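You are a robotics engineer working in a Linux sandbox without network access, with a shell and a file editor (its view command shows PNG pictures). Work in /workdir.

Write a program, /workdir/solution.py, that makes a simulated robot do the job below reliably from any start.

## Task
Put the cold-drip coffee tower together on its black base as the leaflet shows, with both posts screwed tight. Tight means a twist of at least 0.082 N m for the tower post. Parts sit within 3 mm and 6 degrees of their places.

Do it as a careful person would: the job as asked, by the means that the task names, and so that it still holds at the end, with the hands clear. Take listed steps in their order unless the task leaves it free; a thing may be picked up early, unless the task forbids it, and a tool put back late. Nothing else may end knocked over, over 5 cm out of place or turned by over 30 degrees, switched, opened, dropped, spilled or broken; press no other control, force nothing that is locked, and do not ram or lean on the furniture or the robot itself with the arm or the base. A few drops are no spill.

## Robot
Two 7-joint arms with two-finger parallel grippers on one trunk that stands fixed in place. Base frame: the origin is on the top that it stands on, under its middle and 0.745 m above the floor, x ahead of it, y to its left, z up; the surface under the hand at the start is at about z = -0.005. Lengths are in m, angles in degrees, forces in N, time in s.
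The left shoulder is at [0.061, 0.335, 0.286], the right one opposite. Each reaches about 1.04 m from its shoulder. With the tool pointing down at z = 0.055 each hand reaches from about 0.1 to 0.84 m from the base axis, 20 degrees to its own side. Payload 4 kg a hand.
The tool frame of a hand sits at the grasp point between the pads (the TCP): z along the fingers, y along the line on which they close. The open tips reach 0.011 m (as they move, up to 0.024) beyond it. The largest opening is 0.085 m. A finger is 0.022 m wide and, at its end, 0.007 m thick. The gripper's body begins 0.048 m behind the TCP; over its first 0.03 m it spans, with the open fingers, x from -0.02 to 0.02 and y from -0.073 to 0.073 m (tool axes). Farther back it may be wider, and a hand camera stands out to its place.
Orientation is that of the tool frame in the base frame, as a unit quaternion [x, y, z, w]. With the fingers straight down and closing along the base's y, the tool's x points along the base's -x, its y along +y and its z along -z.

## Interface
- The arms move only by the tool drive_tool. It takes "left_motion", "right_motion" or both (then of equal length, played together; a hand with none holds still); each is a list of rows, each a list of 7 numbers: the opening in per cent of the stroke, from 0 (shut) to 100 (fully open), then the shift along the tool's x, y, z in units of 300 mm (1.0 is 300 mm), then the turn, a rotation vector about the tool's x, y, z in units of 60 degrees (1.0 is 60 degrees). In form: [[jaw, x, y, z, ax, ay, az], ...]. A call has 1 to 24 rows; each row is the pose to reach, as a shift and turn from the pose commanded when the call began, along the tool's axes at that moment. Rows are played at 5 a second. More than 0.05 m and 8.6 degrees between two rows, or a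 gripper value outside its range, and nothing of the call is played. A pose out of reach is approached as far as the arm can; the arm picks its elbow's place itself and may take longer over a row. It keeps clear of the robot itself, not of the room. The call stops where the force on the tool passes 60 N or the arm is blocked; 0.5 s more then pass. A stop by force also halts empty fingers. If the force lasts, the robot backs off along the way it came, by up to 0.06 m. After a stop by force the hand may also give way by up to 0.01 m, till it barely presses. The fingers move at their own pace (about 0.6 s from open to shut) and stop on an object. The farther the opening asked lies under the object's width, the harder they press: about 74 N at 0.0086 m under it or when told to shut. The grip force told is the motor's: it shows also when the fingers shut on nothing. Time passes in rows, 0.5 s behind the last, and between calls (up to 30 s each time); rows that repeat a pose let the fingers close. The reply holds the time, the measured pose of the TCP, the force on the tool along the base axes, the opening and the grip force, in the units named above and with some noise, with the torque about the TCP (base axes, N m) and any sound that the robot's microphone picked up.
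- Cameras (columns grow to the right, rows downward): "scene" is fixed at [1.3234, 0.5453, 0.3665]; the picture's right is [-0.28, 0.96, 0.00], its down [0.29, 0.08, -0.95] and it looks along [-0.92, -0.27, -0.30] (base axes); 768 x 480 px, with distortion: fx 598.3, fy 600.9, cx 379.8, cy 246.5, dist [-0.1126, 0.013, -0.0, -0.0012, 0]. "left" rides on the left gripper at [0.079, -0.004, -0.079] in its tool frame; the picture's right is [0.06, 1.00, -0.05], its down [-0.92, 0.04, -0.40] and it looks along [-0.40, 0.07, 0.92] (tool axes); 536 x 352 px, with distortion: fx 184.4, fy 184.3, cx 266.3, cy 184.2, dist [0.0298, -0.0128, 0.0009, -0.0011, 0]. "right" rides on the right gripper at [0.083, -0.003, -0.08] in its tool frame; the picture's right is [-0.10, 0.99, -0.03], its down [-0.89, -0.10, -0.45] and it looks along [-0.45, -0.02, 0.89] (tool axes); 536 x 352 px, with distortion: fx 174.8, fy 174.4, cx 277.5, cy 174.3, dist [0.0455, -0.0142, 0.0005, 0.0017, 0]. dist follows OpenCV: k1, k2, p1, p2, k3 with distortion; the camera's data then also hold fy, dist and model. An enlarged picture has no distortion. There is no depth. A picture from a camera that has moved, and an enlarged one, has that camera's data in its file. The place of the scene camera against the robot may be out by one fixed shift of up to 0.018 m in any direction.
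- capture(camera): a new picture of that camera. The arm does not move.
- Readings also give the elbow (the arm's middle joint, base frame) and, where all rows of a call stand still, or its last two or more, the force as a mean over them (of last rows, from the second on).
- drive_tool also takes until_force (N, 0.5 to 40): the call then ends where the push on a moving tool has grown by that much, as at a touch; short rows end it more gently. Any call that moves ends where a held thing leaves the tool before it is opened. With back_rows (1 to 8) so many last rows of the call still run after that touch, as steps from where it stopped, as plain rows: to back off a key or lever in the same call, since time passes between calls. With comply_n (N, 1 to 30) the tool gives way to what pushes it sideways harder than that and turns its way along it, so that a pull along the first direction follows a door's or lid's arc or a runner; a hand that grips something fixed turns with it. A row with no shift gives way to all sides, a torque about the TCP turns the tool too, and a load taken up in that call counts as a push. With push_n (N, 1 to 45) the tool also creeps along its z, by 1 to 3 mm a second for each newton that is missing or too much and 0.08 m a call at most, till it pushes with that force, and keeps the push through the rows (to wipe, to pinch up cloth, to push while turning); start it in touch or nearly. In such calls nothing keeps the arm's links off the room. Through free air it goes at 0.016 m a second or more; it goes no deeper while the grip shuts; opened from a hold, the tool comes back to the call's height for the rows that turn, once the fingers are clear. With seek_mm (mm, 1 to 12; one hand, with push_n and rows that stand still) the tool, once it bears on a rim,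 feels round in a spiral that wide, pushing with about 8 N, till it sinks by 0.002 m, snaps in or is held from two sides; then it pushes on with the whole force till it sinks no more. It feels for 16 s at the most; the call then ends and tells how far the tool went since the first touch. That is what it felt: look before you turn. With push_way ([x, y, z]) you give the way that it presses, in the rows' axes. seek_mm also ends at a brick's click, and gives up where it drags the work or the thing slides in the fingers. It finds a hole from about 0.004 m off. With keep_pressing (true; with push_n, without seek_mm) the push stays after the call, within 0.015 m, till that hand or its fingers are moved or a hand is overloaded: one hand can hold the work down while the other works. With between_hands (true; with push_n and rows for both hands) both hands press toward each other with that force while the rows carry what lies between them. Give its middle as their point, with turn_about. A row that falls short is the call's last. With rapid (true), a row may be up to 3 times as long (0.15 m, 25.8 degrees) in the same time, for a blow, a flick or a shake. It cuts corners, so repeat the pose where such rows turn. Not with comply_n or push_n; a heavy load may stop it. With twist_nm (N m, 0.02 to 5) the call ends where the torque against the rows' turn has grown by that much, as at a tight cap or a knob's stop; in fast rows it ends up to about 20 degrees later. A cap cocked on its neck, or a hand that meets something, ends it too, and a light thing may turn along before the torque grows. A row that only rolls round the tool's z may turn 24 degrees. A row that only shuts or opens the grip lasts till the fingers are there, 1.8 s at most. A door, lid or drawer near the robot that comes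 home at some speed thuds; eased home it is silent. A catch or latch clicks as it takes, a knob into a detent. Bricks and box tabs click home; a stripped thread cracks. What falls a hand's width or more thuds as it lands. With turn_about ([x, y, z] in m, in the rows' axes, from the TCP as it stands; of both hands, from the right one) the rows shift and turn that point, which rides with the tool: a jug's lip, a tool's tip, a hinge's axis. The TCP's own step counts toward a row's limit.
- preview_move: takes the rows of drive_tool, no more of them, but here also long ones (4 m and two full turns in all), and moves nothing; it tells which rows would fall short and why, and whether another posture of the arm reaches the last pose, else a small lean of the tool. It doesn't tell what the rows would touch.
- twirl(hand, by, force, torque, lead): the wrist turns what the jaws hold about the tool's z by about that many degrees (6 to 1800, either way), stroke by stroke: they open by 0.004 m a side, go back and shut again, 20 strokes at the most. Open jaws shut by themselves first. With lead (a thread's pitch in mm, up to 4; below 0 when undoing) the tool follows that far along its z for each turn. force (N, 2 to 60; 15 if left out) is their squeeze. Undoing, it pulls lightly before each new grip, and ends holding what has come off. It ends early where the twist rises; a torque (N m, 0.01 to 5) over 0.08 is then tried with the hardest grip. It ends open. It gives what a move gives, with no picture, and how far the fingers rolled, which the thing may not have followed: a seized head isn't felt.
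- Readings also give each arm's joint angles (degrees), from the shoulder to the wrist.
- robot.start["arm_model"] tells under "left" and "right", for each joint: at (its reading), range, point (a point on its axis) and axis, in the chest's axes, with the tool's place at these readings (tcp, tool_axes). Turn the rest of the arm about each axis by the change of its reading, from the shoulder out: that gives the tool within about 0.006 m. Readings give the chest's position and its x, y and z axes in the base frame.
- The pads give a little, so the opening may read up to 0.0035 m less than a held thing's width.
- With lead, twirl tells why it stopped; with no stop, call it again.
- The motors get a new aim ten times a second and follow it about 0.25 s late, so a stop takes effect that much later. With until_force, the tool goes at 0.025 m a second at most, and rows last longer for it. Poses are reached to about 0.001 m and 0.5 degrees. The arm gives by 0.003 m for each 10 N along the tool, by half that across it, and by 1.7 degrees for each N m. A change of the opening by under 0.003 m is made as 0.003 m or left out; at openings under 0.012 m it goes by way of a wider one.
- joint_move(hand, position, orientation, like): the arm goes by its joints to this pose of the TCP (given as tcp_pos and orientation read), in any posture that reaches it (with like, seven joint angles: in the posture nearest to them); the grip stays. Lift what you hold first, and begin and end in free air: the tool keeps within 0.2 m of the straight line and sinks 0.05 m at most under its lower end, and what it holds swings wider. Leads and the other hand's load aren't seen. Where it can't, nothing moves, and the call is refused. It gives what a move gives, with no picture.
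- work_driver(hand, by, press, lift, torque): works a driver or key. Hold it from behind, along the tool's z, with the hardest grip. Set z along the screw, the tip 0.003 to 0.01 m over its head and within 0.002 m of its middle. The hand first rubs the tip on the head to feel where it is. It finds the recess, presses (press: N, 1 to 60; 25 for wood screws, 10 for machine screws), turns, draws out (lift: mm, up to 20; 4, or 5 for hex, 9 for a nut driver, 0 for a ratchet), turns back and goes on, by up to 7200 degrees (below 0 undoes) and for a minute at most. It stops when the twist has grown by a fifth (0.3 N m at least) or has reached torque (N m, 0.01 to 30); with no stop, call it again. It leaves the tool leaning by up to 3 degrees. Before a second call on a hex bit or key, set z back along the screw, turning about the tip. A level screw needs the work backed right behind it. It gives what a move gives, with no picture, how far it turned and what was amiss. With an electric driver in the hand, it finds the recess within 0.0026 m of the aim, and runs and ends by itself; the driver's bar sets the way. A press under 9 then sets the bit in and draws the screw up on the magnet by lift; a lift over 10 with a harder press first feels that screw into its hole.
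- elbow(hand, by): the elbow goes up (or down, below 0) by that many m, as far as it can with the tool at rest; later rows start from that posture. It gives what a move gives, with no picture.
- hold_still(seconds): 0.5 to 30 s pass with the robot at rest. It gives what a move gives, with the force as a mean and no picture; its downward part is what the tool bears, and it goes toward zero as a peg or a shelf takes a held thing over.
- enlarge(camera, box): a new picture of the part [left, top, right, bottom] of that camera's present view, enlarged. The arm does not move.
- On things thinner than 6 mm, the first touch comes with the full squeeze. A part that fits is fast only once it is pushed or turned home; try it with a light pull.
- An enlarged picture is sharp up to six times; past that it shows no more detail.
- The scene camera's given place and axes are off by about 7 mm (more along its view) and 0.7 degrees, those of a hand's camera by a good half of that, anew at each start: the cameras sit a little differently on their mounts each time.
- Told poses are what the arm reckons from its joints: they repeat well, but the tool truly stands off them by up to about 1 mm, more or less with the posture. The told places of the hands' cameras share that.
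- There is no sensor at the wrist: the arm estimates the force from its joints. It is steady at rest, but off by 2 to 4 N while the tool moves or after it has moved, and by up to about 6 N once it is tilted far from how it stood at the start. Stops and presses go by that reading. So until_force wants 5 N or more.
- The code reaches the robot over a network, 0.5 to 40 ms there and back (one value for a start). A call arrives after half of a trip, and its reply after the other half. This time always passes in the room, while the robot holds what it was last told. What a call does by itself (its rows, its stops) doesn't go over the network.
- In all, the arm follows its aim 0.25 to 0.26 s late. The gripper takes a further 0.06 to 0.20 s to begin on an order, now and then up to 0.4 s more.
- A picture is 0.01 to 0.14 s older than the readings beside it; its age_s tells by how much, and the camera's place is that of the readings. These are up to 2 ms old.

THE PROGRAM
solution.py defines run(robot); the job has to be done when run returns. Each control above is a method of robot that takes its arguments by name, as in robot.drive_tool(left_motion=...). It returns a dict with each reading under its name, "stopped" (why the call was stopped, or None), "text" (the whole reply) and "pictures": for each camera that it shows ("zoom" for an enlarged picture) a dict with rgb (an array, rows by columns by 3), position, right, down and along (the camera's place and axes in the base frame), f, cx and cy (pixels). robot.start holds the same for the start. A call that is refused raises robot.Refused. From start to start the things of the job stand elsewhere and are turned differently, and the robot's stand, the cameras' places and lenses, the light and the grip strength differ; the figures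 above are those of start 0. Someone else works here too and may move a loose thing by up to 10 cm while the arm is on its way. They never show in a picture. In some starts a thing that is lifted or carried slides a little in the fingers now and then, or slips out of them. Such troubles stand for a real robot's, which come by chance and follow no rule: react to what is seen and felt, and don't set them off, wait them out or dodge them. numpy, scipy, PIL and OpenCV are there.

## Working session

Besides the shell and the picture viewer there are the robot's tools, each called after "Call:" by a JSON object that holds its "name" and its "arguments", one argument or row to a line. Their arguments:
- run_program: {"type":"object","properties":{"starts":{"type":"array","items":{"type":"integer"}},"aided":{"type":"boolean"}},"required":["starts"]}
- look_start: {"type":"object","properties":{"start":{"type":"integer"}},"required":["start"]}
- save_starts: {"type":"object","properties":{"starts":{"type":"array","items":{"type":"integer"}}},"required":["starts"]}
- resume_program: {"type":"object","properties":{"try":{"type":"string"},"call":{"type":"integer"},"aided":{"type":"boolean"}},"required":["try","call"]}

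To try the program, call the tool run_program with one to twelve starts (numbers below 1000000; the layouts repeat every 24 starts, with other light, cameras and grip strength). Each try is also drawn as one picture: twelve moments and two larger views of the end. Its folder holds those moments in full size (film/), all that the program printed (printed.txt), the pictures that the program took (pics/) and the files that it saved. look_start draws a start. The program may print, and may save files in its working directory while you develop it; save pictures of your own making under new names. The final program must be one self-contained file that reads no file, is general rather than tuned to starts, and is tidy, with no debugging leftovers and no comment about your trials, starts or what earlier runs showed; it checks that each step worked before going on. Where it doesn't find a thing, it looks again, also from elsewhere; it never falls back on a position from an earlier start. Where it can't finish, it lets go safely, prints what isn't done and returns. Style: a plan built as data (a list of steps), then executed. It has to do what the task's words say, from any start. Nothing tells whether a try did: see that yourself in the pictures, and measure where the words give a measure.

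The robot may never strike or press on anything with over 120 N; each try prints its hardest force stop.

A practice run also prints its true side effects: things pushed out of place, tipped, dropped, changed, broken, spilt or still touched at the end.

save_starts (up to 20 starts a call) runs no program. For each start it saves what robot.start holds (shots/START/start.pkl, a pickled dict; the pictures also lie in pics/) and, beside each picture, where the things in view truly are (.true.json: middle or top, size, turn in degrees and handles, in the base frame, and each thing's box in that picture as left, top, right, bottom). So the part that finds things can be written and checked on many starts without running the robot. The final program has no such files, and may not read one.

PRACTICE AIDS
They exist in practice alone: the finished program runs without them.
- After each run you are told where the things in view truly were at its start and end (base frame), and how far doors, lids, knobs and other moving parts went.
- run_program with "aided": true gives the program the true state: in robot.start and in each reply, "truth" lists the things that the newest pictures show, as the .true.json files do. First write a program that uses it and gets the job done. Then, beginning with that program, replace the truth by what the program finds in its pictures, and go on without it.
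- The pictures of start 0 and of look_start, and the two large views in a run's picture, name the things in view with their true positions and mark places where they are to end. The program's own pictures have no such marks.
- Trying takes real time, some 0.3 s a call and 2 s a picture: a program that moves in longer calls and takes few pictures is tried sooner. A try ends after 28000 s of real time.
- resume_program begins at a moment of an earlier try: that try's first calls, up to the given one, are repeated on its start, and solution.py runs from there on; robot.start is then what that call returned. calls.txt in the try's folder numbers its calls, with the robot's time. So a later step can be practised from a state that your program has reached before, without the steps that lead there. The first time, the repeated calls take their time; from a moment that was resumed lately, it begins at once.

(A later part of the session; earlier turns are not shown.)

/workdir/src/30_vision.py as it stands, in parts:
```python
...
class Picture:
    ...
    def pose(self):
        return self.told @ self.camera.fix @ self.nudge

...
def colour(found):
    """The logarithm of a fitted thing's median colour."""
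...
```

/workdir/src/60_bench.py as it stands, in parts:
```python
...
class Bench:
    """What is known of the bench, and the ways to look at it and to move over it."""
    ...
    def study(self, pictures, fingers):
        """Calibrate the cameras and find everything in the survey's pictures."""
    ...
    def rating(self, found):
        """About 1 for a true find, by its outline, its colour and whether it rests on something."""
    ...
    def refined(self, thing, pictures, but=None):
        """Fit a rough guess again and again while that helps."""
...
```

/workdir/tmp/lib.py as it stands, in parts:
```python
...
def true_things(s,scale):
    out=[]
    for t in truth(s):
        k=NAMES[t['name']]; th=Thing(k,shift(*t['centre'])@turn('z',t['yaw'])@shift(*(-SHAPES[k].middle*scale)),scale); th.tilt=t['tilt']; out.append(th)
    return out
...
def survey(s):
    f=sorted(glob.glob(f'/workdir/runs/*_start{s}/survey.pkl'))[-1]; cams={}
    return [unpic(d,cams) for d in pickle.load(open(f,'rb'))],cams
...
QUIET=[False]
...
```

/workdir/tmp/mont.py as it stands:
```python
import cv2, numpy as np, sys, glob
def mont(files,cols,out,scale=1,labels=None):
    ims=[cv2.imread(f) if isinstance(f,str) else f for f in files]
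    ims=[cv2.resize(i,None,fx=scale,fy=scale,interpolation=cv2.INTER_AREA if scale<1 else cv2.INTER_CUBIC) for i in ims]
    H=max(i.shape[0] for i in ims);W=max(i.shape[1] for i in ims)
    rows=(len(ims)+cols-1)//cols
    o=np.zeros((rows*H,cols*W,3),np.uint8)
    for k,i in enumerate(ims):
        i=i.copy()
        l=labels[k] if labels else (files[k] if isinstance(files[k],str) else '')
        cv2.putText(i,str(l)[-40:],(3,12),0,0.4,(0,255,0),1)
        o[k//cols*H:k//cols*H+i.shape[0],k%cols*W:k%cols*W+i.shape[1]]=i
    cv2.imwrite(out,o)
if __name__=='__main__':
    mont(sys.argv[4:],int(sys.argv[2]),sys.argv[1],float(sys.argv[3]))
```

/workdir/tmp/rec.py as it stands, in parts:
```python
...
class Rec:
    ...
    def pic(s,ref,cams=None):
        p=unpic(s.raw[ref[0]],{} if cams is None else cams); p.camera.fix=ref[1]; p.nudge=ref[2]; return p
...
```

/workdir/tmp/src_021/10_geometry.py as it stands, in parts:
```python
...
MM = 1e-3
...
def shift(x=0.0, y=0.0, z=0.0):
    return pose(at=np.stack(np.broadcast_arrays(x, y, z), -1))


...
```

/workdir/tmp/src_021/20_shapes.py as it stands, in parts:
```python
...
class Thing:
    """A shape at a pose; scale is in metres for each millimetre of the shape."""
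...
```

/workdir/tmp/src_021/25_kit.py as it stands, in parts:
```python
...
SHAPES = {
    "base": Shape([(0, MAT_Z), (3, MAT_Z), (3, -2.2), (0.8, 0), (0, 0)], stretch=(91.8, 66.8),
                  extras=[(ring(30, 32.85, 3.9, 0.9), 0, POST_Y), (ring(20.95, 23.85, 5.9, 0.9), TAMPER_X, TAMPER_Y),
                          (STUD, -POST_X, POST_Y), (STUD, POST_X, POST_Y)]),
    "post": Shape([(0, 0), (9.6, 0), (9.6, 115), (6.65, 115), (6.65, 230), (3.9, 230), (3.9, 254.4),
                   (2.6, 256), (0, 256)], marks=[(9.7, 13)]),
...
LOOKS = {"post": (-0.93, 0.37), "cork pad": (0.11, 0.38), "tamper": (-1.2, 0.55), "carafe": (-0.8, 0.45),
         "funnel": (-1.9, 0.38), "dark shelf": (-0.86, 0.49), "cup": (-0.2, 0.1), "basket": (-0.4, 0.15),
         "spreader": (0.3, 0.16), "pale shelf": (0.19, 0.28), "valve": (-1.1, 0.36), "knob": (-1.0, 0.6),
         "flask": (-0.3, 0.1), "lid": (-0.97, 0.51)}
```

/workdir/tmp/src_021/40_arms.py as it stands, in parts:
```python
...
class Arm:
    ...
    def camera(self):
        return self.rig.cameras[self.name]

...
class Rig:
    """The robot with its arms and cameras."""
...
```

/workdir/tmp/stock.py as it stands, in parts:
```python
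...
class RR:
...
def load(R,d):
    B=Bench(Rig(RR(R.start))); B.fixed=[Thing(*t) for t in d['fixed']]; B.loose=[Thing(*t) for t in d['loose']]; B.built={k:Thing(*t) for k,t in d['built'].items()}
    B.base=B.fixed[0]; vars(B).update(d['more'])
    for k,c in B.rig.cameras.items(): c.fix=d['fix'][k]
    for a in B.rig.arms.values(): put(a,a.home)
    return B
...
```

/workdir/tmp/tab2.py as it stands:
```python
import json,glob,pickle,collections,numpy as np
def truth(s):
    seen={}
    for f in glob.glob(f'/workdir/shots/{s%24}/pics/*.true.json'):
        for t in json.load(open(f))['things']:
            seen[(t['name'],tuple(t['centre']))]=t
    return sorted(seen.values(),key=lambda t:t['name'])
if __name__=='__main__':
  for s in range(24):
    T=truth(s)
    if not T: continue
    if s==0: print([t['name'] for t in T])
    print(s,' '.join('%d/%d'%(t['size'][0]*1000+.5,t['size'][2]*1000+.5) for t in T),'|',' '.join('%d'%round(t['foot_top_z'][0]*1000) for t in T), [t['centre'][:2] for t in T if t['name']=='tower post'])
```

Call:
{"name": "run_program", "arguments": {
  "starts": [6,7,8,9,12,13,14,15,16,17,19,22],
  "aided": true
}}

```text
start 6: the simulator could not run this start; take another

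start 7: the simulator could not run this start; take another

start 8: the program did not end by itself; ended at 974 s after 576 calls; force stops 0; side effects: tower tamper on the floor; picture: runs/021_start8/film.png
truly, at the start (base frame, m): cork pad middle [0.612, 0.055, 0.008], turned 41.0 degrees; coffee tamper middle [0.698, -0.014, 0.023], turned 97.0 degrees; small carafe middle [0.249, 0.296, 0.037], turned 111.0 degrees; funnel top middle [0.508, 0.15, 0.014], turned 166.0 degrees; dark tower shelf middle [0.603, -0.227, 0.02], turned -75.0 degrees; pale tower shelf middle [0.675, -0.163, 0.02], turned -63.0 degrees; brewing cup middle [0.153, 0.14, 0.036], turned -75.0 degrees; filter basket middle [0.377, 0.092, 0.029], turned 94.0 degrees; water spreader middle [0.316, 0.188, 0.013], turned -87.0 degrees; post knob middle [0.328, -0.099, 0.017], turned 150.0 degrees; post knob middle [0.523, -0.385, 0.009], turned -92.0 degrees; drip valve middle [0.195, 0.213, 0.028], turned 147.0 degrees; water flask middle [0.441, 0.181, 0.045], turned -93.0 degrees; flask lid middle [0.248, 0.016, 0.019], turned 31.0 degrees; tower post middle [0.47, -0.237, 0.125], turned 32.0 degrees; tower post middle [0.533, -0.335, 0.125], turned -15.0 degrees
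truly, at the end (base frame, m): cork pad middle [0.613, 0.055, 0.008], turned 42.0 degrees; coffee tamper middle [0.718, -0.013, -0.728], turned 156.0 degrees; small carafe middle [0.249, 0.294, 0.037], turned 111.0 degrees; funnel top middle [0.509, 0.149, 0.014], turned 166.0 degrees; dark tower shelf middle [0.604, -0.228, 0.02], turned -75.0 degrees; pale tower shelf middle [0.676, -0.164, 0.02], turned -63.0 degrees; brewing cup middle [0.154, 0.139, 0.036], turned -75.0 degrees; filter basket middle [0.377, 0.091, 0.029], turned 94.0 degrees; water spreader middle [0.316, 0.187, 0.013], turned -87.0 degrees; post knob middle [0.329, -0.1, 0.017], turned 150.0 degrees; post knob middle [0.523, -0.385, 0.009], turned -92.0 degrees; drip valve middle [0.196, 0.212, 0.028], turned 147.0 degrees; water flask middle [0.442, 0.18, 0.045], turned -93.0 degrees; flask lid middle [0.419, -0.071, 0.038], turned -20.0 degrees; tower post middle [0.38, -0.024, 0.144], turned -109.0 degrees; tower post middle [0.459, -0.12, 0.144], turned -146.0 degrees
Could not put the tamper: it has slipped out of the fingers (practice).
Could not put the tamper: it is not to be seen.

start 9: the simulator could not run this start; take another

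start 12: the program ran to its end; ended at 3406 s after 2357 calls; force stops 1, the hardest at 64 N; side effects: tower basket on the floor; picture: runs/021_start12/film.png
truly, at the start (base frame, m): cork pad middle [0.523, 0.094, 0.007], turned 134.0 degrees; coffee tamper middle [0.576, 0.18, 0.018], turned -86.0 degrees; small carafe middle [0.39, 0.263, 0.033], turned -66.0 degrees; funnel top middle [0.331, 0.15, 0.01], turned 36.0 degrees; dark tower shelf middle [0.72, -0.048, 0.015], turned -40.0 degrees; pale tower shelf middle [0.663, -0.133, 0.015], turned -38.0 degrees; brewing cup middle [0.182, 0.22, 0.032], turned -100.0 degrees; filter basket middle [0.203, 0.089, 0.025], turned 92.0 degrees; water spreader middle [0.319, 0.319, 0.009], turned 137.0 degrees; post knob middle [0.726, 0.003, 0.013], turned -128.0 degrees; post knob middle [0.34, -0.049, 0.013], turned 68.0 degrees; drip valve middle [0.127, 0.15, 0.024], turned 42.0 degrees; water flask middle [0.242, 0.353, 0.041], turned 100.0 degrees; flask lid middle [0.45, 0.178, 0.015], turned 111.0 degrees; tower post middle [0.54, -0.178, 0.122], turned -13.0 degrees; tower post middle [0.591, -0.211, 0.122], turned -32.0 degrees
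truly, at the end (base frame, m): 
Could not put the first post: it has slipped out of the fingers (practice).
Could not put the first post: something is in the way.
Could not put the first post: the move was stopped in row 2 (left hand): the force on the tool passed its limit at 64 N (the readings are from after the stop); the commanded pose is now the measured one.
Could not put the carafe: it has slipped out of the fingers (practice).
Could not put the funnel: it has slipped out of the fingers (practice).
Could not put the basket: it has slipped out of the fingers (practice).
Could not put the basket: it is not where it was.
Could not put the basket: it is not where it was.
Could not put the basket: it is not where it was.
Could not put the basket: it is not to be seen.
Could not put the valve: it has slipped out of the fingers (practice).
Could not put the first knob: it has slipped out of the fingers (practice).
Could not put the second knob: it is not where it was.
Could not put the lid: it has slipped out of the fingers (practice).
The tower is built.
calls 2357 sim 3406s real 7270s

start 13: the program ran to its end; ended at 2953 s after 2002 calls; force stops 0; side effects: none; picture: runs/021_start13/film.png
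truly, at the start (base frame, m): cork pad middle [0.267, 0.247, 0.014], turned -44.0 degrees; coffee tamper middle [0.507, -0.14, 0.033], turned 177.0 degrees; small carafe middle [0.119, 0.255, 0.039], turned 153.0 degrees; funnel top middle [0.353, 0.175, 0.016], turned 158.0 degrees; dark tower shelf middle [0.598, -0.168, 0.022], turned 102.0 degrees; pale tower shelf middle [0.653, -0.097, 0.022], turned -70.0 degrees; brewing cup middle [0.286, 0.416, 0.029], turned 120.0 degrees; filter basket middle [0.377, 0.326, 0.023], turned 137.0 degrees; water spreader middle [0.218, 0.346, 0.015], turned -164.0 degrees; post knob middle [0.557, 0.133, 0.011], turned -76.0 degrees; post knob middle [0.524, -0.054, 0.02], turned -107.0 degrees; drip valve middle [0.105, 0.106, 0.022], turned -16.0 degrees; water flask middle [0.231, 0.091, 0.047], turned 46.0 degrees; flask lid middle [0.476, 0.127, 0.021], turned -138.0 degrees; tower post middle [0.456, -0.187, 0.126], turned -126.0 degrees; tower post middle [0.514, -0.249, 0.126], turned -146.0 degrees
truly, at the end (base frame, m): cork pad middle [0.37, -0.013, 0.032], turned 17.0 degrees; coffee tamper middle [0.377, 0.067, 0.052], turned 119.0 degrees; small carafe middle [0.37, -0.013, 0.07], turned -138.0 degrees; funnel top middle [0.371, -0.013, 0.104], turned 172.0 degrees; dark tower shelf middle [0.37, -0.014, 0.137], turned -48.0 degrees; pale tower shelf middle [0.37, -0.014, 0.244], turned -48.0 degrees; brewing cup middle [0.37, -0.015, 0.156], turned 50.0 degrees; filter basket middle [0.37, -0.015, 0.174], turned 61.0 degrees; water spreader middle [0.039, 0.429, 0.007], turned 160.0 degrees; post knob middle [0.329, 0.031, 0.261], turned -127.0 degrees; post knob middle [0.411, -0.06, 0.261], turned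 33.0 degrees; drip valve middle [0.37, -0.015, 0.243], turned -59.0 degrees; water flask middle [0.37, -0.015, 0.29], turned -102.0 degrees; flask lid middle [0.37, -0.015, 0.337], turned -155.0 degrees; tower post middle [0.328, 0.031, 0.145], turned 82.0 degrees; tower post middle [0.411, -0.06, 0.145], turned 63.0 degrees
Could not put the tamper: it has slipped out of the fingers (practice).
Could not put the dark shelf: it has slipped out of the fingers (practice).
Could not put the basket: it has slipped out of the fingers (practice).
Could not put the spreader: it has slipped out of the fingers (practice).
Could not put the spreader: it is not to be seen.
Could not put the spreader: there is no way to take it.
Could not put the spreader: there is no way to take it.
Could not put the spreader: it is not to be seen.
Could not put the pale shelf: it has slipped out of the fingers (practice).
Could not put the valve: it has slipped out of the fingers (practice).
Could not put the flask: it has slipped out of the fingers (practice).
The tower is built.
calls 2002 sim 2953s real 6091s

start 14: the program ran to its end; ended at 2150 s after 1425 calls; force stops 0; side effects: none; picture: runs/021_start14/film.png
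truly, at the start (base frame, m): cork pad middle [0.657, 0.038, 0.007], turned -42.0 degrees; coffee tamper middle [0.591, 0.03, 0.027], turned 94.0 degrees; small carafe middle [0.18, 0.145, 0.032], turned -152.0 degrees; funnel top middle [0.311, 0.18, 0.01], turned 142.0 degrees; dark tower shelf middle [0.721, -0.116, 0.015], turned -61.0 degrees; pale tower shelf middle [0.634, -0.158, 0.015], turned 106.0 degrees; brewing cup middle [0.414, 0.247, 0.031], turned 145.0 degrees; filter basket middle [0.181, 0.225, 0.025], turned 119.0 degrees; water spreader middle [0.364, 0.144, 0.009], turned 180.0 degrees; post knob middle [0.392, -0.127, 0.013], turned -118.0 degrees; post knob middle [0.534, -0.147, 0.013], turned -17.0 degrees; drip valve middle [0.217, 0.329, 0.024], turned -9.0 degrees; water flask middle [0.273, 0.088, 0.04], turned -15.0 degrees; flask lid middle [0.538, 0.124, 0.015], turned -90.0 degrees; tower post middle [0.516, -0.201, 0.121], turned 161.0 degrees; tower post middle [0.574, -0.264, 0.121], turned 41.0 degrees
truly, at the end (base frame, m): cork pad middle [0.43, -0.024, 0.026], turned -25.0 degrees; coffee tamper middle [0.437, 0.06, 0.046], turned 116.0 degrees; small carafe middle [0.43, -0.023, 0.064], turned 147.0 degrees; funnel top middle [0.43, -0.023, 0.099], turned 112.0 degrees; dark tower shelf middle [0.429, -0.024, 0.132], turned -48.0 degrees; pale tower shelf middle [0.429, -0.023, 0.241], turned 132.0 degrees; brewing cup middle [0.415, 0.246, 0.031], turned 145.0 degrees; filter basket middle [0.181, 0.224, 0.025], turned 119.0 degrees; water spreader middle [0.365, 0.143, 0.009], turned 180.0 degrees; post knob middle [0.471, -0.07, 0.258], turned -39.0 degrees; post knob middle [0.388, 0.023, 0.258], turned -27.0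 degrees; drip valve middle [0.429, -0.024, 0.24], turned -62.0 degrees; water flask middle [0.429, -0.024, 0.288], turned -36.0 degrees; flask lid middle [0.429, -0.024, 0.336], turned -89.0 degrees; tower post middle [0.388, 0.023, 0.141], turned 49.0 degrees; tower post middle [0.471, -0.07, 0.141], turned -79.0 degrees
Could not put the first post: it has slipped out of the fingers (practice).
Could not put the dark shelf: it has slipped out of the fingers (practice).
Could not put the dark shelf: there is no way to take it.
Could not put the dark shelf: there is no way to take it.
Could not put the dark shelf: there is no way to take it.
Could not put the dark shelf: there is no way to take it.
Could not put the valve: it has slipped out of the fingers (practice).
The tower is built.
calls 1425 sim 2150s real 5320s

start 15: the program ran to its end; ended at 3364 s after 2325 calls; force stops 0; side effects: none; picture: runs/021_start15/film.png
truly, at the start (base frame, m): cork pad middle [0.653, 0.063, 0.009], turned 155.0 degrees; coffee tamper middle [0.645, 0.176, 0.009], turned 117.0 degrees; small carafe middle [0.208, 0.295, 0.036], turned -120.0 degrees; funnel top middle [0.369, 0.178, 0.012], turned 87.0 degrees; dark tower shelf middle [0.675, -0.169, 0.018], turned 126.0 degrees; pale tower shelf middle [0.758, -0.119, 0.018], turned 123.0 degrees; brewing cup middle [0.223, 0.111, 0.036], turned 68.0 degrees; filter basket middle [0.314, -0.009, 0.028], turned -59.0 degrees; water spreader middle [0.328, 0.402, 0.011], turned -65.0 degrees; post knob middle [0.329, 0.068, 0.015], turned -82.0 degrees; post knob middle [0.664, -0.304, 0.015], turned -21.0 degrees; drip valve middle [0.184, 0.193, 0.027], turned 138.0 degrees; water flask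 middle [0.405, 0.327, 0.044], turned -144.0 degrees; flask lid middle [0.462, 0.156, 0.017], turned -98.0 degrees; tower post middle [0.523, -0.217, 0.13], turned -117.0 degrees; tower post middle [0.572, -0.259, 0.13], turned 93.0 degrees
truly, at the end (base frame, m): cork pad middle [0.442, -0.032, 0.029], turned 176.0 degrees; coffee tamper middle [0.452, 0.055, 0.05], turned 1.0 degrees; small carafe middle [0.441, -0.033, 0.07], turned -53.0 degrees; funnel top middle [0.608, 0.144, 0.009], turned -79.0 degrees; dark tower shelf middle [0.442, -0.032, 0.141], turned -50.0 degrees; pale tower shelf middle [0.442, -0.032, 0.256], turned 130.0 degrees; brewing cup middle [0.442, -0.033, 0.162], turned 15.0 degrees; filter basket middle [0.442, -0.032, 0.181], turned -109.0 degrees; water spreader middle [0.442, -0.032, 0.208], turned -164.0 degrees; post knob middle [0.484, -0.083, 0.273], turned -42.0 degrees; post knob middle [0.4, 0.018, 0.273], turned -5.0 degrees; drip valve middle [0.442, -0.033, 0.255], turned 107.0 degrees; water flask middle [0.441, -0.033, 0.305], turned -171.0 degrees; flask lid middle [0.442, -0.033, 0.355], turned -108.0 degrees; tower post middle [0.484, -0.083, 0.15], turned 49.0 degrees; tower post middle [0.399, 0.018, 0.15], turned -64.0 degrees
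Could not put the second post: it has slipped out of the fingers (practice).
Could not put the cork pad: it has slipped out of the fingers (practice).
Could not put the tamper: it has slipped out of the fingers (practice).
Could not put the funnel: it has slipped out of the fingers (practice).
Could not put the dark shelf: it has slipped out of the fingers (practice).
Could not put the funnel: it is not where it was.
Could not put the funnel: it is not where it was.
Could not put the funnel: it is not where it was.
Could not put the funnel: it is not where it was.
Could not put the dark shelf: it is not where it was.
Could not put the spreader: it has slipped out of the fingers (practice).
Could not put the valve: it has slipped out of the fingers (practice).
Could not put the first knob: it has slipped out of the fingers (practice).
The tower is built.
calls 2325 sim 3364s real 7303s

start 16: the program ran to its end; ended at 2956 s after 1932 calls; force stops 0; side effects: none; picture: runs/021_start16/film.png
truly, at the start (base frame, m): cork pad middle [0.54, 0.145, 0.015], turned 170.0 degrees; coffee tamper middle [0.494, -0.201, 0.036], turned -15.0 degrees; small carafe middle [0.301, 0.058, 0.042], turned 67.0 degrees; funnel top middle [0.611, -0.044, 0.018], turned -112.0 degrees; dark tower shelf middle [0.751, -0.159, 0.024], turned 171.0 degrees; pale tower shelf middle [0.646, -0.23, 0.024], turned 140.0 degrees; brewing cup middle [0.287, 0.143, 0.041], turned -119.0 degrees; filter basket middle [0.406, 0.309, 0.034], turned 179.0 degrees; water spreader middle [0.319, 0.265, 0.017], turned 78.0 degrees; post knob middle [0.357, -0.09, 0.021], turned -37.0 degrees; post knob middle [0.277, -0.018, 0.021], turned 32.0 degrees; drip valve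 middle [0.162, 0.132, 0.033], turned 126.0 degrees; water flask middle [0.19, 0.249, 0.05], turned 151.0 degrees; flask lid middle [0.404, 0.137, 0.023], turned -93.0 degrees; tower post middle [0.518, -0.271, 0.135], turned 50.0 degrees; tower post middle [0.599, -0.33, 0.135], turned 54.0 degrees
truly, at the end (base frame, m): cork pad middle [0.441, -0.083, 0.035], turned 114.0 degrees; coffee tamper middle [0.454, 0.005, 0.056], turned 50.0 degrees; small carafe middle [0.44, -0.083, 0.075], turned 84.0 degrees; funnel top middle [0.441, -0.084, 0.111], turned -73.0 degrees; dark tower shelf middle [0.441, -0.083, 0.147], turned 129.0 degrees; pale tower shelf middle [0.441, -0.083, 0.261], turned 129.0 degrees; brewing cup middle [0.441, -0.083, 0.167], turned 166.0 degrees; filter basket middle [0.441, -0.084, 0.186], turned 133.0 degrees; water spreader middle [0.44, -0.084, 0.213], turned 1.0 degrees; post knob middle [0.482, -0.134, 0.278], turned 168.0 degrees; post knob middle [0.4, -0.032, 0.278], turned 55.0 degrees; drip valve middle [0.442, -0.084, 0.26], turned 74.0 degrees; water flask middle [0.442, -0.084, 0.31], turned -71.0 degrees; flask lid middle [0.442, -0.084, 0.36], turned -119.0 degrees; tower post middle [0.4, -0.032, 0.155], turned -68.0 degrees; tower post middle [0.482, -0.135, 0.155], turned -66.0 degrees
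Could not put the second post: it has slipped out of the fingers (practice).
Could not put the cork pad: it has slipped out of the fingers (practice).
Could not put the carafe: it has slipped out of the fingers (practice).
Could not put the dark shelf: it has slipped out of the fingers (practice).
Could not put the cup: it has slipped out of the fingers (practice).
Could not put the basket: it has slipped out of the fingers (practice).
Could not put the valve: it has slipped out of the fingers.
Could not put the first knob: it has slipped out of the fingers (practice).
Could not put the flask: it has slipped out of the fingers (practice).
Could not put the lid: it has slipped out of the fingers (practice).
The tower is built.
calls 1932 sim 2956s real 5739s

start 17: the simulator could not run this start; take another

start 19: the simulator could not run this start; take another

start 22: the simulator could not run this start; take another
```

```bash
cd /workdir; ls runs | tail -14; du -sh runs/021_*; df -h /workdir | tail -1; free -m; cat runs/021_start8/printed.txt | tail -5; tail -5 runs/021_start8/log.txt; ls runs/021_start8 runs/021_start6
```

```text
019_start1
020_start1
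021_start12
021_start13
021_start14
021_start15
021_start16
021_start17
021_start19
021_start22
021_start6
021_start7
021_start8
021_start9
799M	runs/021_start12
660M	runs/021_start13
410M	runs/021_start14
723M	runs/021_start15
581M	runs/021_start16
42M	runs/021_start17
45M	runs/021_start19
44M	runs/021_start22
45M	runs/021_start6
44M	runs/021_start7
184M	runs/021_start8
43M	runs/021_start9
/dev/vda        252G  8.7G   73G  11% /
               total        used        free      shared  buff/cache   available
Mem:            3984         312        3722          13         148        3672
Swap:              0           0           0
Could not put the tamper: it has slipped out of the fingers (practice).
Could not put the tamper: it is not to be seen.
[576 974s 3823r]    alike [0.69 0.44]
[576 974s 3823r]    alike [0.68 0.52]
[576 974s 3825r]    alike [0.68 0.65]
[576 974s 3826r]    alike [0.67 0.8 ]
[576 974s 3827r]    alike [0.65 0.78]
runs/021_start6:
log.txt
pics
printed.txt
rec.pkl
replies.txt
solution.py

runs/021_start8:
calls.txt
film
film.png
log.txt
pics
printed.txt
rec.pkl
replies.txt
solution.py
```

```bash
cd /workdir && cat > tmp/story.sh <<'E'
#!/bin/bash
# story.sh RUN : short story of the troubles
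grep -E "DROP|TROUBLE|WRONG|GIVEN|DISPLACED|aside|set down|is there|DONE|Traceback|Error" /workdir/runs/$1/log.txt | sed -e 's/ (practice)//' -e 's/it has slipped out of the fingers/slip/' -e 's/array//g' -e 's/ [0-9]*s [0-9]*r\]/]/' | grep -v "TROUBLE.*slip$" | awk '/DONE/{if(!t)next; t=0; print; next}{t=1; print}' | cut -c1-150
E
chmod +x tmp/story.sh; for s in 12 13 14; do echo == $s; tmp/story.sh 021_start$s; done
```

```text
== 12
[117] DROP post [422.  -0. 250.] base [450.   7.  10.]
[227] WRONG post [0.434, -0.016, 0.14] 0 (([433., -16., 123.]), 0)
[232] TROUBLE put the first post something is in the way
[333] WRONG post [0.434, -0.016, 0.14] 0 (([434., -16., 123.]), 0)
[360] TROUBLE put the first post the move was stopped in row 2 (left hand): the force on the tool passed its limit at 64 N (the readings are from afte
[463] WRONG post [0.434, -0.016, 0.14] 0 (([433., -16., 128.]), 0)
[495] DONE put first post
[649] DROP carafe [452.  38. 279.] base [452.   7.  10.]
[792] DONE put carafe
[808] DROP funnel [437. -11. 286.] base [453.   7.  10.]
[916] DISPLACED carafe 0.63 8.44
[916] funnel aside left -7 3.18
[927]   set down [544. 114.   1.] 0.00
[969] DONE put carafe
[1082] DROP basket [440.  65. 318.] base [451.   7.  10.]
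[1186] basket aside right -213.57 18.69
[1189] TROUBLE put the basket it is not where it was
[1297] basket aside left 154.08 20.21
[1301] TROUBLE put the basket it is not where it was
[1406] basket aside left -215.10 22.17
[1410] TROUBLE put the basket it is not where it was
[1512] TROUBLE put the basket it is not to be seen
[1614] GIVEN UP {'spreader', 'basket'}
[1641] DONE put pale shelf
[1652] DROP valve [417.   9. 326.] base [451.   7.  10.]
[1798] DONE put valve
[1812] DROP knob [348. -42. 233.] base [451.   7.  10.]
[1951] DONE put first knob
[1959] TROUBLE put the second knob it is not where it was
[2095] DONE put second knob
[2144] DROP lid [432. -12. 346.] base [451.   7.  10.]
[2251] lid is there
[2251] DONE put lid
== 13
[277] DROP tamper [496. -96. 176.] base [386.   1.  16.]
[429] DONE put tamper
[510] DROP dark shelf [496. -45. 242.] base [386.   1.  16.]
[651] DONE put dark shelf
[700] DROP basket [428. 156. 237.] base [387.   1.  16.]
[848] DONE put basket
[866] DROP spreader [368. 106. 261.] base [387.   2.  16.]
[973] WRONG spreader [0.039, 0.429, 0.007] 0 None
[973] TROUBLE put the spreader it is not to be seen
[1074] WRONG spreader [0.039, 0.429, 0.007] 0 (([377.,  65.,  17.]), 173)
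[1074] TROUBLE put the spreader there is no way to take it
[1175] WRONG spreader [0.039, 0.429, 0.007] 0 (([380.,  66.,  18.]), 174)
[1175] TROUBLE put the spreader there is no way to take it
[1277] WRONG spreader [0.039, 0.429, 0.007] 0 None
[1277] TROUBLE put the spreader it is not to be seen
[1378] WRONG spreader [0.039, 0.429, 0.007] 0 None
[1378] GIVEN UP {'spreader'}
[1389] DROP pale shelf [568. -35. 212.] base [387.   2.  16.]
[1494] WRONG spreader [0.039, 0.429, 0.007] 0 None
[1526] DONE put pale shelf
[1542] DROP valve [370. -14. 342.] base [387.   1.  16.]
[1648] WRONG spreader [0.039, 0.429, 0.007] 0 None
[1648] valve is there
[1648] DONE put valve
[1724] DROP flask [336. 140. 284.] base [387.   2.  16.]
[1832] WRONG spreader [0.039, 0.429, 0.007] 0 None
[1861] DONE put flask
[2002] WRONG spreader [0.039, 0.429, 0.007] 0 None
== 14
[117] DROP post [ 515. -202.  176.] base [447.  -7.  10.]
[260] DONE put first post
[500] DROP dark shelf [432. -24. 268.] base [447.  -8.  10.]
[607] WRONG dark shelf [0.432, -0.025, 0.241] 0 (([481.,  16.,   4.]), 1)
[607] TROUBLE put the dark shelf there is no way to take it
[712] WRONG dark shelf [0.432, -0.025, 0.241] 0 (([480.,  16.,   3.]), 0)
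[712] TROUBLE put the dark shelf there is no way to take it
[814] WRONG dark shelf [0.432, -0.025, 0.241] 0 (([481.,  15.,   2.]), 0)
[814] TROUBLE put the dark shelf there is no way to take it
[918] WRONG dark shelf [0.432, -0.025, 0.241] 0 (([480.,  15.,   2.]), 0)
[918] TROUBLE put the dark shelf there is no way to take it
[1021] WRONG dark shelf [0.432, -0.025, 0.241] 0 (([482.,  14.,   3.]), 1)
[1021] GIVEN UP {'dark shelf', 'spreader', 'basket', 'cup'}
[1079] DONE put pale shelf
[1100] DROP valve [430. -26. 272.] base [447.  -8.  10.]
[1205] WRONG dark shelf [0.429, -0.024, 0.132] 0 None
[1205] WRONG cup [0.415, 0.246, 0.031] 0 None
[1205] WRONG basket [0.181, 0.224, 0.025] 0 None
[1205] WRONG spreader [0.365, 0.143, 0.009] 0 None
[1205] valve is there
[1205] DONE put valve
[1425] WRONG dark shelf [0.429, -0.024, 0.132] 0 None
[1425] WRONG cup [0.415, 0.246, 0.031] 0 None
[1425] WRONG basket [0.181, 0.224, 0.025] 0 None
[1425] WRONG spreader [0.365, 0.143, 0.009] 0 None
```

```bash
cd /workdir; for s in 15 16 8; do echo == $s; tmp/story.sh 021_start$s; done; for s in 6 7 9 17 19 22; do tail -1 runs/021_start$s/log.txt | cut -c1-100; cat runs/021_start$s/printed.txt | tail -1; done
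```

```text
== 15
[222] DROP post [482. -81. 166.] base [459. -11.  11.]
[334] WRONG post [0.483, -0.077, 0.154] 0 (([484., -78., 163.]), 0)
[368] DONE put second post
[406] DROP cork pad [654.  62.  46.] base [460. -16.  11.]
[551] DONE put cork pad
[562] DROP tamper [498.  94. 255.] base [462. -16.  11.]
[709] DONE put tamper
[753] DROP funnel [441. -33. 369.] base [460. -17.  11.]
[859] funnel is there
[859] DONE put funnel
[869] DROP dark shelf [413. -57. 367.] base [461. -17.  11.]
[976] DISPLACED funnel 0.26 7.89
[976] DISPLACED carafe 0.44 8.17
[1010] DONE put carafe
[1013] TROUBLE put the funnel it is not where it was
[1121] funnel aside left 141.93 20.34
[1125] TROUBLE put the funnel it is not where it was
[1231] funnel aside left 140.33 20.99
[1235] TROUBLE put the funnel it is not where it was
[1341] funnel aside left 127.29 23.09
[1346] TROUBLE put the funnel it is not where it was
[1453] GIVEN UP {'funnel'}
[1458] TROUBLE put the dark shelf it is not where it was
[1566] WRONG funnel [0.608, 0.144, 0.009] 167 None
[1605] DONE put dark shelf
[1682] DROP spreader [486. 186. 221.] base [461. -16.  11.]
[1788] WRONG funnel [0.608, 0.144, 0.009] 167 None
[1824] DONE put spreader
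[1867] DROP valve [442. -32. 357.] base [462. -16.  11.]
[1976] WRONG funnel [0.608, 0.144, 0.009] 167 None
[1976] valve is there
[1976] DONE put valve
[1985] DROP knob [ 652. -258.  185.] base [461. -16.  11.]
[2093] WRONG funnel [0.608, 0.144, 0.009] 167 None
[2120] DONE put first knob
[2325] WRONG funnel [0.608, 0.144, 0.009] 167 None
== 16
[187] DROP post [ 480. -133.  172.] base [459. -64.  18.]
[293] WRONG post [0.481, -0.131, 0.159] 0 (([ 481., -131.,  173.]), 0)
[325] DONE put second post
[362] DROP cork pad [521.  55. 221.] base [459. -67.  18.]
[499] DONE put cork pad
[539] DROP carafe [441. -83. 331.] base [461. -67.  18.]
[676] DONE put carafe
[723] DROP dark shelf [ 751. -160.  100.] base [460. -67.  18.]
[872] DONE put dark shelf
[893] DROP cup [441. -81. 186.] base [460. -67.  18.]
[1001] cup is there
[1001] DONE put cup
[1022] DROP basket [440. -83. 229.] base [460. -67.  18.]
[1127] basket is there
[1127] DONE put basket
[1359] DROP knob [277. -20. 228.] base [460. -68.  18.]
[1492] DONE put first knob
[1538] DROP flask [309. 179. 194.] base [460. -67.  18.]
[1676] DONE put flask
[1686] DROP lid [405. 136.  70.] base [461. -68.  18.]
[1828] DONE put lid
== 8
[208] WRONG cork pad [0.612, 0.055, 0.008] 12 (([248.,  16.,  11.]), 0)
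[208] WRONG lid [0.248, 0.016, 0.019] 0 None
[238] DONE put first post
[368] DROP tamper [699. -13.  60.] base [438. -57.  14.]
[475] WRONG cork pad [0.613, 0.055, 0.008] 11 (([421., -71.,  30.]), 0)
[475] WRONG tamper [0.718, -0.013, -0.728] 98 None
[475] WRONG lid [0.419, -0.071, 0.038] 0 None
[475] TROUBLE put the tamper it is not to be seen
[110 88s 728r] line up 0.65 [ 1.1   6.6  -4.2  -0.04 -0.38  0.2 ]
[71 66s 97r]    elbow [-54.  63.  19.] [-24.  35.   4.]
[110 88s 148r] line up 0.62 [  0.21 -16.4    9.91  -0.11   0.36   0.24]
[108 88s 150r] line up 0.55 [-0.32  6.43 11.18 -0.26  0.08 -0.01]
[110 83s 148r] line up 0.64 [ 1.3  -6.44  3.25 -0.09  0.02  0.12]
[109 86s 137r] line up 0.64 [ 12.52 -15.12   9.72  -0.53   0.62   0.02]
```

```bash
cd /workdir && grep -nE "found|alike|scale" runs/021_start8/log.txt | sed -n 1,75p | sed -e 's/ [0-9]*s [0-9]*r\]/]/' | grep -B1 -E "cork|lid|tamper|scale" | cut -c1-120; grep -E "cork|sight|held|sits|grip" runs/021_start8/log.txt | sed -n '/cork pad [lr]/,/DONE put cork/p' | cut -c1-150; cat tmp/restudy.py
```

```text
12:[105]    alike [1.03 0.31]
13:[105] found tamper 1.03 [698. -14.  24.] 0.09
--
26:[105]    alike [0.97 0.96]
27:[105] found cork pad 0.97 [248.  16.  10.] 1.15
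--
33:[105] found knob 0.91 [ 523. -386.   10.] 3.37
62:[105] scale 94.06
--
82:[208]    alike [0.99 0.31]
83:[208] found tamper 0.99 [698. -14.  23.] 0.10
--
92:[208]    alike [0.93 0.94]
93:[208] found cork pad 0.94 [248.  16.  11.] 179.38
[327 666s 2386r] cork pad right 0 -0.00 4.94
[331 677s 2395r]   sight 0.53 1.00 0.34 [ 1.6 -0.7 -0.3]
[334 679s 2398r]   sight 0.46 1.00 0.24 [-0.1 -0.4  0.1]
[337 683s 2403r]   grip 54.00 54.37
[343 692s 2418r]   held 0.54 0.54 0.85 [ 1.43  0.54 -0.6  -0.01 -1.44  0.01]
[349 705s 2436r]   held 0.41 0.45 1.66 [-0.55  0.06  0.89  0.14 -0.93  0.01]
[359 716s 2455r]   sits cork pad 0.56 0.56 1.75 [ 0.7  0.6  0.3 -0.   0.5  0. ] [0.8 0.6 0.3 0.  0.5 0. ]
[359 716s 2455r] DONE put cork pad
from rec import *
import lib
class RR:
    class Refused(Exception): pass
    def __init__(s,st): s.start=st
def restudy(run):
    R=Rec(run); cams={}; pics=[R.pic(r,cams) for r in R.survey[0]]; F=[R.pic(r,cams) for r in R.survey[1]]
    B=Bench(Rig(RR(R.start))); B.base=Thing(*R.survey[2]); t0=time.time(); L=[]; lib.note=lambda *a:L.append(a)
    B.study(pics,F)
    print(run,'%.0fs'%(time.time()-t0),'scale %.4f'%(B.base.scale/MM),len(B.loose),['%s %.2f'%a[1:3] if a[0]=='found' else a for a in L if a[0]!='found' or a[2]<0.83 or a[4]>10])
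    for k,c in cams.items(): print('  ',k,six(c.fix),['%.2f'%fit(B.base,[p],(0,0,0),(0,0,0),others=B.near(B.base)).score for p in pics if p.camera is c])
    return B,pics
if __name__=='__main__':
    for r in sys.argv[1:]: restudy(r)
```

View /workdir/runs/021_start8/film.png

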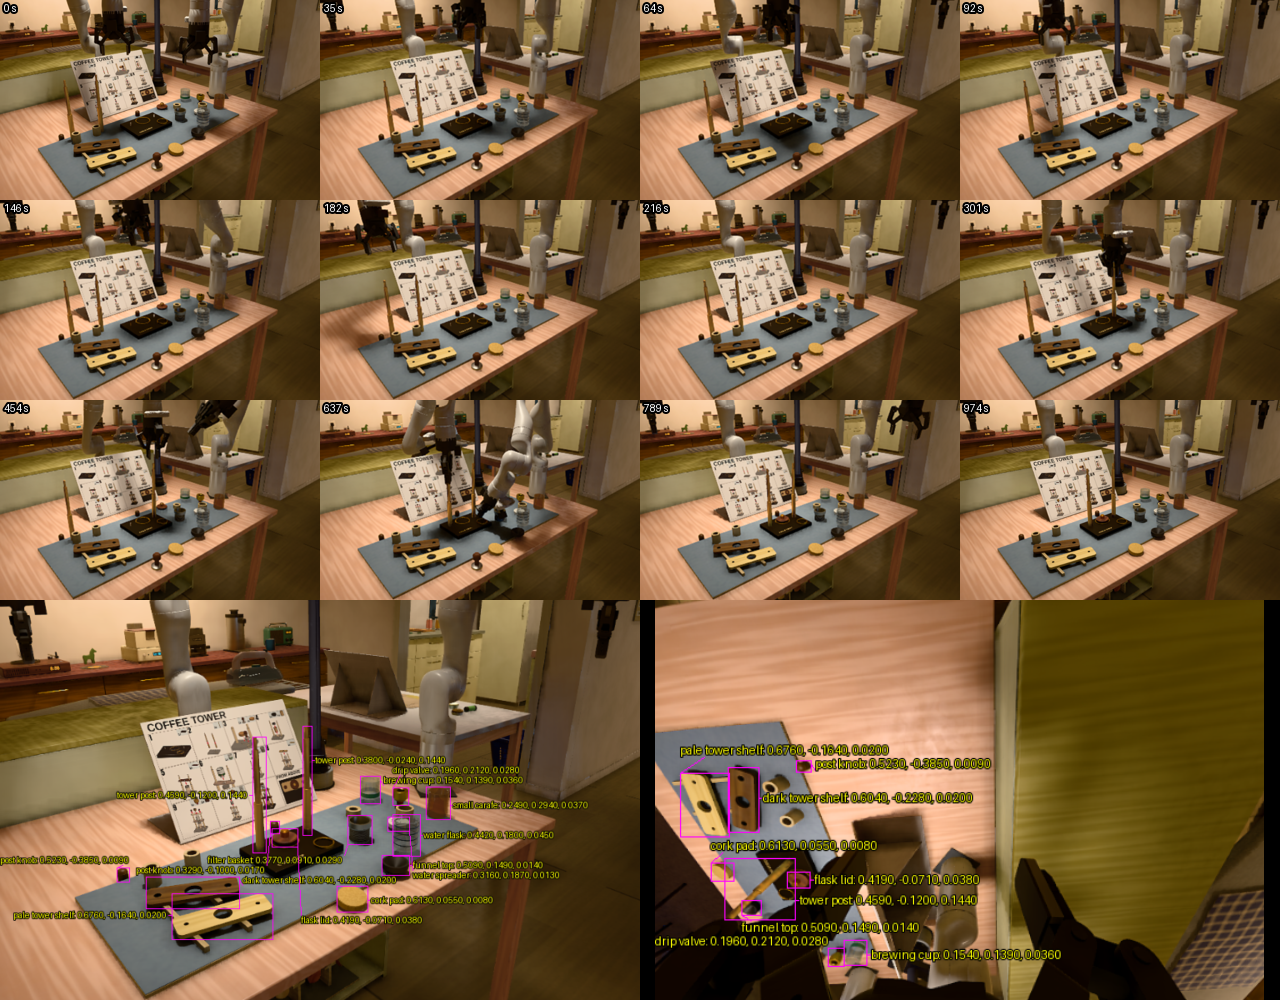

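```bash
cd /workdir/tmp && cat > cache.py <<'E'
"""calibrate each saved survey once and keep the result"""
from stock import *
import lib
def calibrated(run):
    R=Rec(run); f=f'/workdir/tmp/cal_{run}.pkl'; cams={}
    if not os.path.exists(f):
        pics=[R.pic(r,cams) for r in R.survey[0]]; F=[R.pic(r,cams) for r in R.survey[1]]
        B=Bench(Rig(RR(R.start))); B.base=Thing(*R.survey[2]); lib.QUIET[0]=True
        class Stop(Exception): pass
        def stop(*a): raise Stop
        B.locate=stop
        try: B.study(pics,F)
        except Stop: pass
        th=lambda t:(t.kind,t.pose,t.scale)
        pickle.dump(dict(fixed=[th(t) for t in B.fixed],loose=[],built={},more=dict(floor=B.floor,mat_colour=B.mat_colour),fix={k:c.fix for k,c in cams.items()},
            pics=[(r[0],p.camera.fix,p.nudge) for r,p in zip(R.survey[0],pics)],raw={r[0]:R.raw[r[0]] for r in R.survey[0]},start=R.start),open(f,'wb'))
def cached(run):
    d=pickle.load(open(f'/workdir/tmp/cal_{run}.pkl','rb')); R=Rec.__new__(Rec); R.raw=d['raw']; R.start=d['start']; cams={}
    return load(R,d),[R.pic(r,cams) for r in d['pics']]
def all_cached(): return [os.path.basename(f)[4:-4] for f in sorted(glob.glob('/workdir/tmp/cal_0*.pkl'))]
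if __name__=='__main__':
    for r in sys.argv[1:]: calibrated(r); print(r,end=' ',flush=True)
E
ls ../runs | grep -E "^01[678]" | tr '\n' ' '
(timeout 560 python cache.py $(ls ../runs | grep ^018) 021_start6 021_start7 & timeout 560 python cache.py 021_start{8,9,12,13,14,15,16,17,19,22}; wait)
```

```text
016_start2 017_start0 017_start18 017_start2 017_start20 017_start3 018_start0 018_start1 018_start10 018_start18 018_start2 018_start20 018_start3 018_start5 018_start0 021_start8 018_start1 021_start9 018_start10 021_start12 018_start18 021_start13 018_start2 021_start14 018_start20 021_start15 018_start3 021_start16 018_start5 021_start17 021_start6 021_start19 021_start7 021_start22 
```

```bash
cd /workdir/tmp && cat > conf.py <<'E'
from cache import *
out=[]
for run in all_cached()[int(sys.argv[1])::2]:
    s=int(run.split('start')[1]); B,P=cached(run); lib.QUIET[0]=True; T=true_things(s,B.base.scale); B.loose=T
    for t in T:
        if t.tilt>3: continue
        for k in LOOKS:
            if k==t.kind or (SHAPES[k].round and t.shape.round and abs(SHAPES[k].radius-t.shape.radius)<2.5):
                lv=[0] if k==t.kind else [0,8,-8]
                f=max((B.refined(Thing(k,t.pose@shift(z=z*MM),t.scale),P,t) for z in lv),key=lambda f:f.quality)
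                if not f.traces: continue
                B.loose=[o for o in T if o is not t]; tint=colour(f)-B.mat_colour
                out.append((s,t.kind,k,f.quality,B.rating(f),f.seen,tint,[np.log(np.median(tr.picture.rgb.reshape(-1,3),axis=0)) for tr in f.traces[:0]])); B.loose=T
pickle.dump(out,open('conf%s.pkl'%sys.argv[1],'wb'))
E
(timeout 570 python conf.py 0 & timeout 570 python conf.py 1; wait); cat > conf2.py <<'E'
from lib import *
O=pickle.load(open('conf0.pkl','rb'))+pickle.load(open('conf1.pkl','rb'))
for k in LOOKS:
    A=np.array([(o[3],o[4],o[6].mean(),o[6][0]-o[6][1],o[6][1]-o[6][2]) for o in O if o[1]==o[2]==k]); print('%-10s'%k,LOOKS[k],'min',A.min(0),'med',np.median(A,0),'max',A.max(0))
for o in sorted(O,key=lambda o:-o[4]):
    if o[1]!=o[2] and o[4]>0.72: print(o[0],o[1],'as',o[2],'q %.2f r %.2f seen %.1f'%o[3:6],o[6],'own %.2f %.2f'%[p[3:5] for p in O if p[0]==o[0] and p[1]==p[2]==o[1]][0])
E
python conf2.py
```

```text
post       (-0.93, 0.37) min [ 1.02  1.01 -1.28  0.17  0.94] med [ 1.13  1.12 -0.89  0.38  1.9 ] max [ 1.2   1.18 -0.35  0.54  2.84]
cork pad   (0.11, 0.38) min [ 0.91  0.9  -0.09  0.25  0.26] med [0.98 0.97 0.16 0.33 0.6 ] max [1.07 1.07 0.45 0.44 1.05]
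tamper     (-1.2, 0.55) min [ 0.96  0.96 -1.68  0.41  0.78] med [ 1.02  1.01 -1.15  0.55  1.31] max [ 1.08  1.08 -0.86  0.71  1.95]
carafe     (-0.8, 0.45) min [ 0.99  0.98 -1.1   0.23  0.45] med [ 1.14  1.13 -0.74  0.39  0.79] max [ 1.22  1.21 -0.21  0.64  1.51]
funnel     (-1.9, 0.38) min [ 0.83  0.82 -2.2   0.25  0.29] med [ 1.04  1.03 -1.78  0.35  0.66] max [ 1.16  1.16 -1.62  0.48  0.99]
dark shelf (-0.86, 0.49) min [ 1.07  1.05 -1.06  0.3   0.33] med [ 1.1   1.1  -0.78  0.48  0.8 ] max [ 1.2   1.19 -0.44  0.65  1.67]
cup        (-0.2, 0.1) min [ 0.94  0.94 -0.34 -0.04 -0.04] med [ 1.    1.   -0.13  0.04  0.03] max [1.07 1.06 0.08 0.1  0.13]
basket     (-0.4, 0.15) min [ 1.    0.94 -1.22  0.   -0.02] med [ 1.09  1.04 -0.59  0.14  0.16] max [1.14 1.12 0.36 0.31 0.65]
spreader   (0.3, 0.16) min [1.03 1.03 0.11 0.05 0.04] med [1.1  1.1  0.5  0.1  0.12] max [1.15 1.14 0.83 0.19 0.22]
pale shelf (0.19, 0.28) min [1.08 1.07 0.08 0.15 0.29] med [1.19 1.18 0.36 0.26 0.46] max [1.28 1.27 0.56 0.38 0.69]
valve      (-1.1, 0.36) min [ 0.9   0.89 -1.36  0.22  0.93] med [ 1.02  1.01 -1.08  0.36  1.97] max [ 1.08  1.07 -0.75  0.51  2.58]
knob       (-1.0, 0.6) min [ 0.95  0.95 -1.45  0.38  0.47] med [ 1.05  1.04 -1.04  0.59  0.92] max [ 1.12  1.11 -0.57  0.73  1.86]
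flask      (-0.3, 0.1) min [ 1.    0.98 -0.41 -0.03 -0.03] med [ 1.08  1.07 -0.2   0.03  0.04] max [1.2  1.19 0.08 0.12 0.27]
lid        (-0.97, 0.51) min [ 0.8   0.79 -1.29  0.35  0.55] med [ 0.95  0.93 -0.95  0.47  1.  ] max [ 1.02  1.01 -0.4   0.74  1.9 ]
8 lid as cork pad q 1.01 r 0.98 seen 7.6 [ 0.09 -0.37 -0.75] own 0.95 0.89
7 lid as cork pad q 1.00 r 0.95 seen 7.0 [ 0.02 -0.46 -0.8 ] own 0.93 0.87
13 cup as spreader q 1.00 r 0.88 seen 5.1 [ 0.02 -0.08 -0.2 ] own 1.04 1.03
18 lid as cork pad q 0.98 r 0.87 seen 7.7 [-0.14 -0.56 -1.15] own 0.98 0.97
17 flask as cup q 0.87 r 0.86 seen 5.5 [-0.08 -0.1  -0.22] own 1.06 1.06
10 lid as cork pad q 0.99 r 0.86 seen 8.9 [-0.19 -0.57 -1.34] own 1.01 1.00
0 flask as cup q 0.87 r 0.84 seen 6.3 [-0.29 -0.31 -0.32] own 1.03 1.03
13 lid as cork pad q 0.99 r 0.83 seen 8.9 [-0.31 -0.81 -1.22] own 1.02 1.01
6 flask as spreader q 0.84 r 0.79 seen 6.8 [-0.15 -0.15 -0.21] own 1.12 1.11
19 lid as cork pad q 0.99 r 0.79 seen 8.4 [-0.31 -0.61 -1.77] own 0.98 0.97
15 flask as spreader q 0.83 r 0.79 seen 6.0 [-0.14 -0.18 -0.23] own 1.11 1.10
22 lid as cork pad q 0.96 r 0.78 seen 8.7 [-0.17 -0.76 -1.19] own 0.96 0.96
13 flask as spreader q 0.78 r 0.78 seen 7.2 [0.07 0.04 0.04] own 1.08 1.07
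1 lid as cork pad q 0.95 r 0.78 seen 7.0 [-0.2  -0.75 -1.39] own 0.88 0.87
9 lid as cork pad q 0.96 r 0.77 seen 8.3 [-0.18 -0.6  -1.86] own 0.96 0.96
17 carafe as cup q 0.78 r 0.77 seen 7.7 [ 0.16 -0.09 -0.74] own 1.19 1.15
14 flask as spreader q 0.80 r 0.77 seen 8.5 [-0.01  0.03  0.12] own 1.00 0.98
12 lid as cork pad q 0.95 r 0.77 seen 8.7 [-0.18 -0.77 -1.24] own 0.95 0.95
14 lid as cork pad q 0.96 r 0.76 seen 8.9 [-0.3  -0.82 -1.63] own 0.92 0.91
5 spreader as cork pad q 0.80 r 0.76 seen 5.4 [ 0.32  0.13 -0.09] own 1.14 1.13
9 flask as spreader q 0.82 r 0.76 seen 6.9 [-0.17 -0.14 -0.15] own 1.07 1.06
0 flask as spreader q 0.83 r 0.76 seen 6.1 [-0.26 -0.29 -0.3 ] own 1.03 1.03
6 lid as cork pad q 0.99 r 0.76 seen 6.9 [-0.13 -0.73 -1.78] own 0.90 0.89
5 flask as spreader q 0.80 r 0.76 seen 8.2 [-0.14 -0.19 -0.17] own 1.08 1.08
6 carafe as cup q 0.76 r 0.75 seen 7.5 [-0.03 -0.27 -0.95] own 1.21 1.17
16 flask as spreader q 0.82 r 0.75 seen 5.8 [-0.2  -0.24 -0.31] own 1.07 1.07
8 flask as spreader q 0.80 r 0.75 seen 8.9 [-0.17 -0.22 -0.25] own 1.03 1.03
22 flask as spreader q 0.80 r 0.74 seen 6.8 [-0.2  -0.2  -0.14] own 1.09 1.08
3 flask as spreader q 0.79 r 0.74 seen 8.2 [-0.2  -0.22 -0.24] own 1.15 1.15
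10 flask as basket q 0.75 r 0.74 seen 5.7 [-0.22 -0.27 -0.37] own 1.14 1.13
18 flask as spreader q 0.80 r 0.74 seen 6.9 [-0.23 -0.26 -0.25] own 1.05 1.04
10 flask as spreader q 0.80 r 0.73 seen 6.0 [-0.21 -0.25 -0.31] own 1.14 1.13
20 lid as cork pad q 0.95 r 0.72 seen 6.2 [-0.3  -0.75 -1.57] own 0.80 0.79
7 spreader as cork pad q 0.83 r 0.72 seen 5.5 [0.64 0.52 0.44] own 1.10 1.09
```

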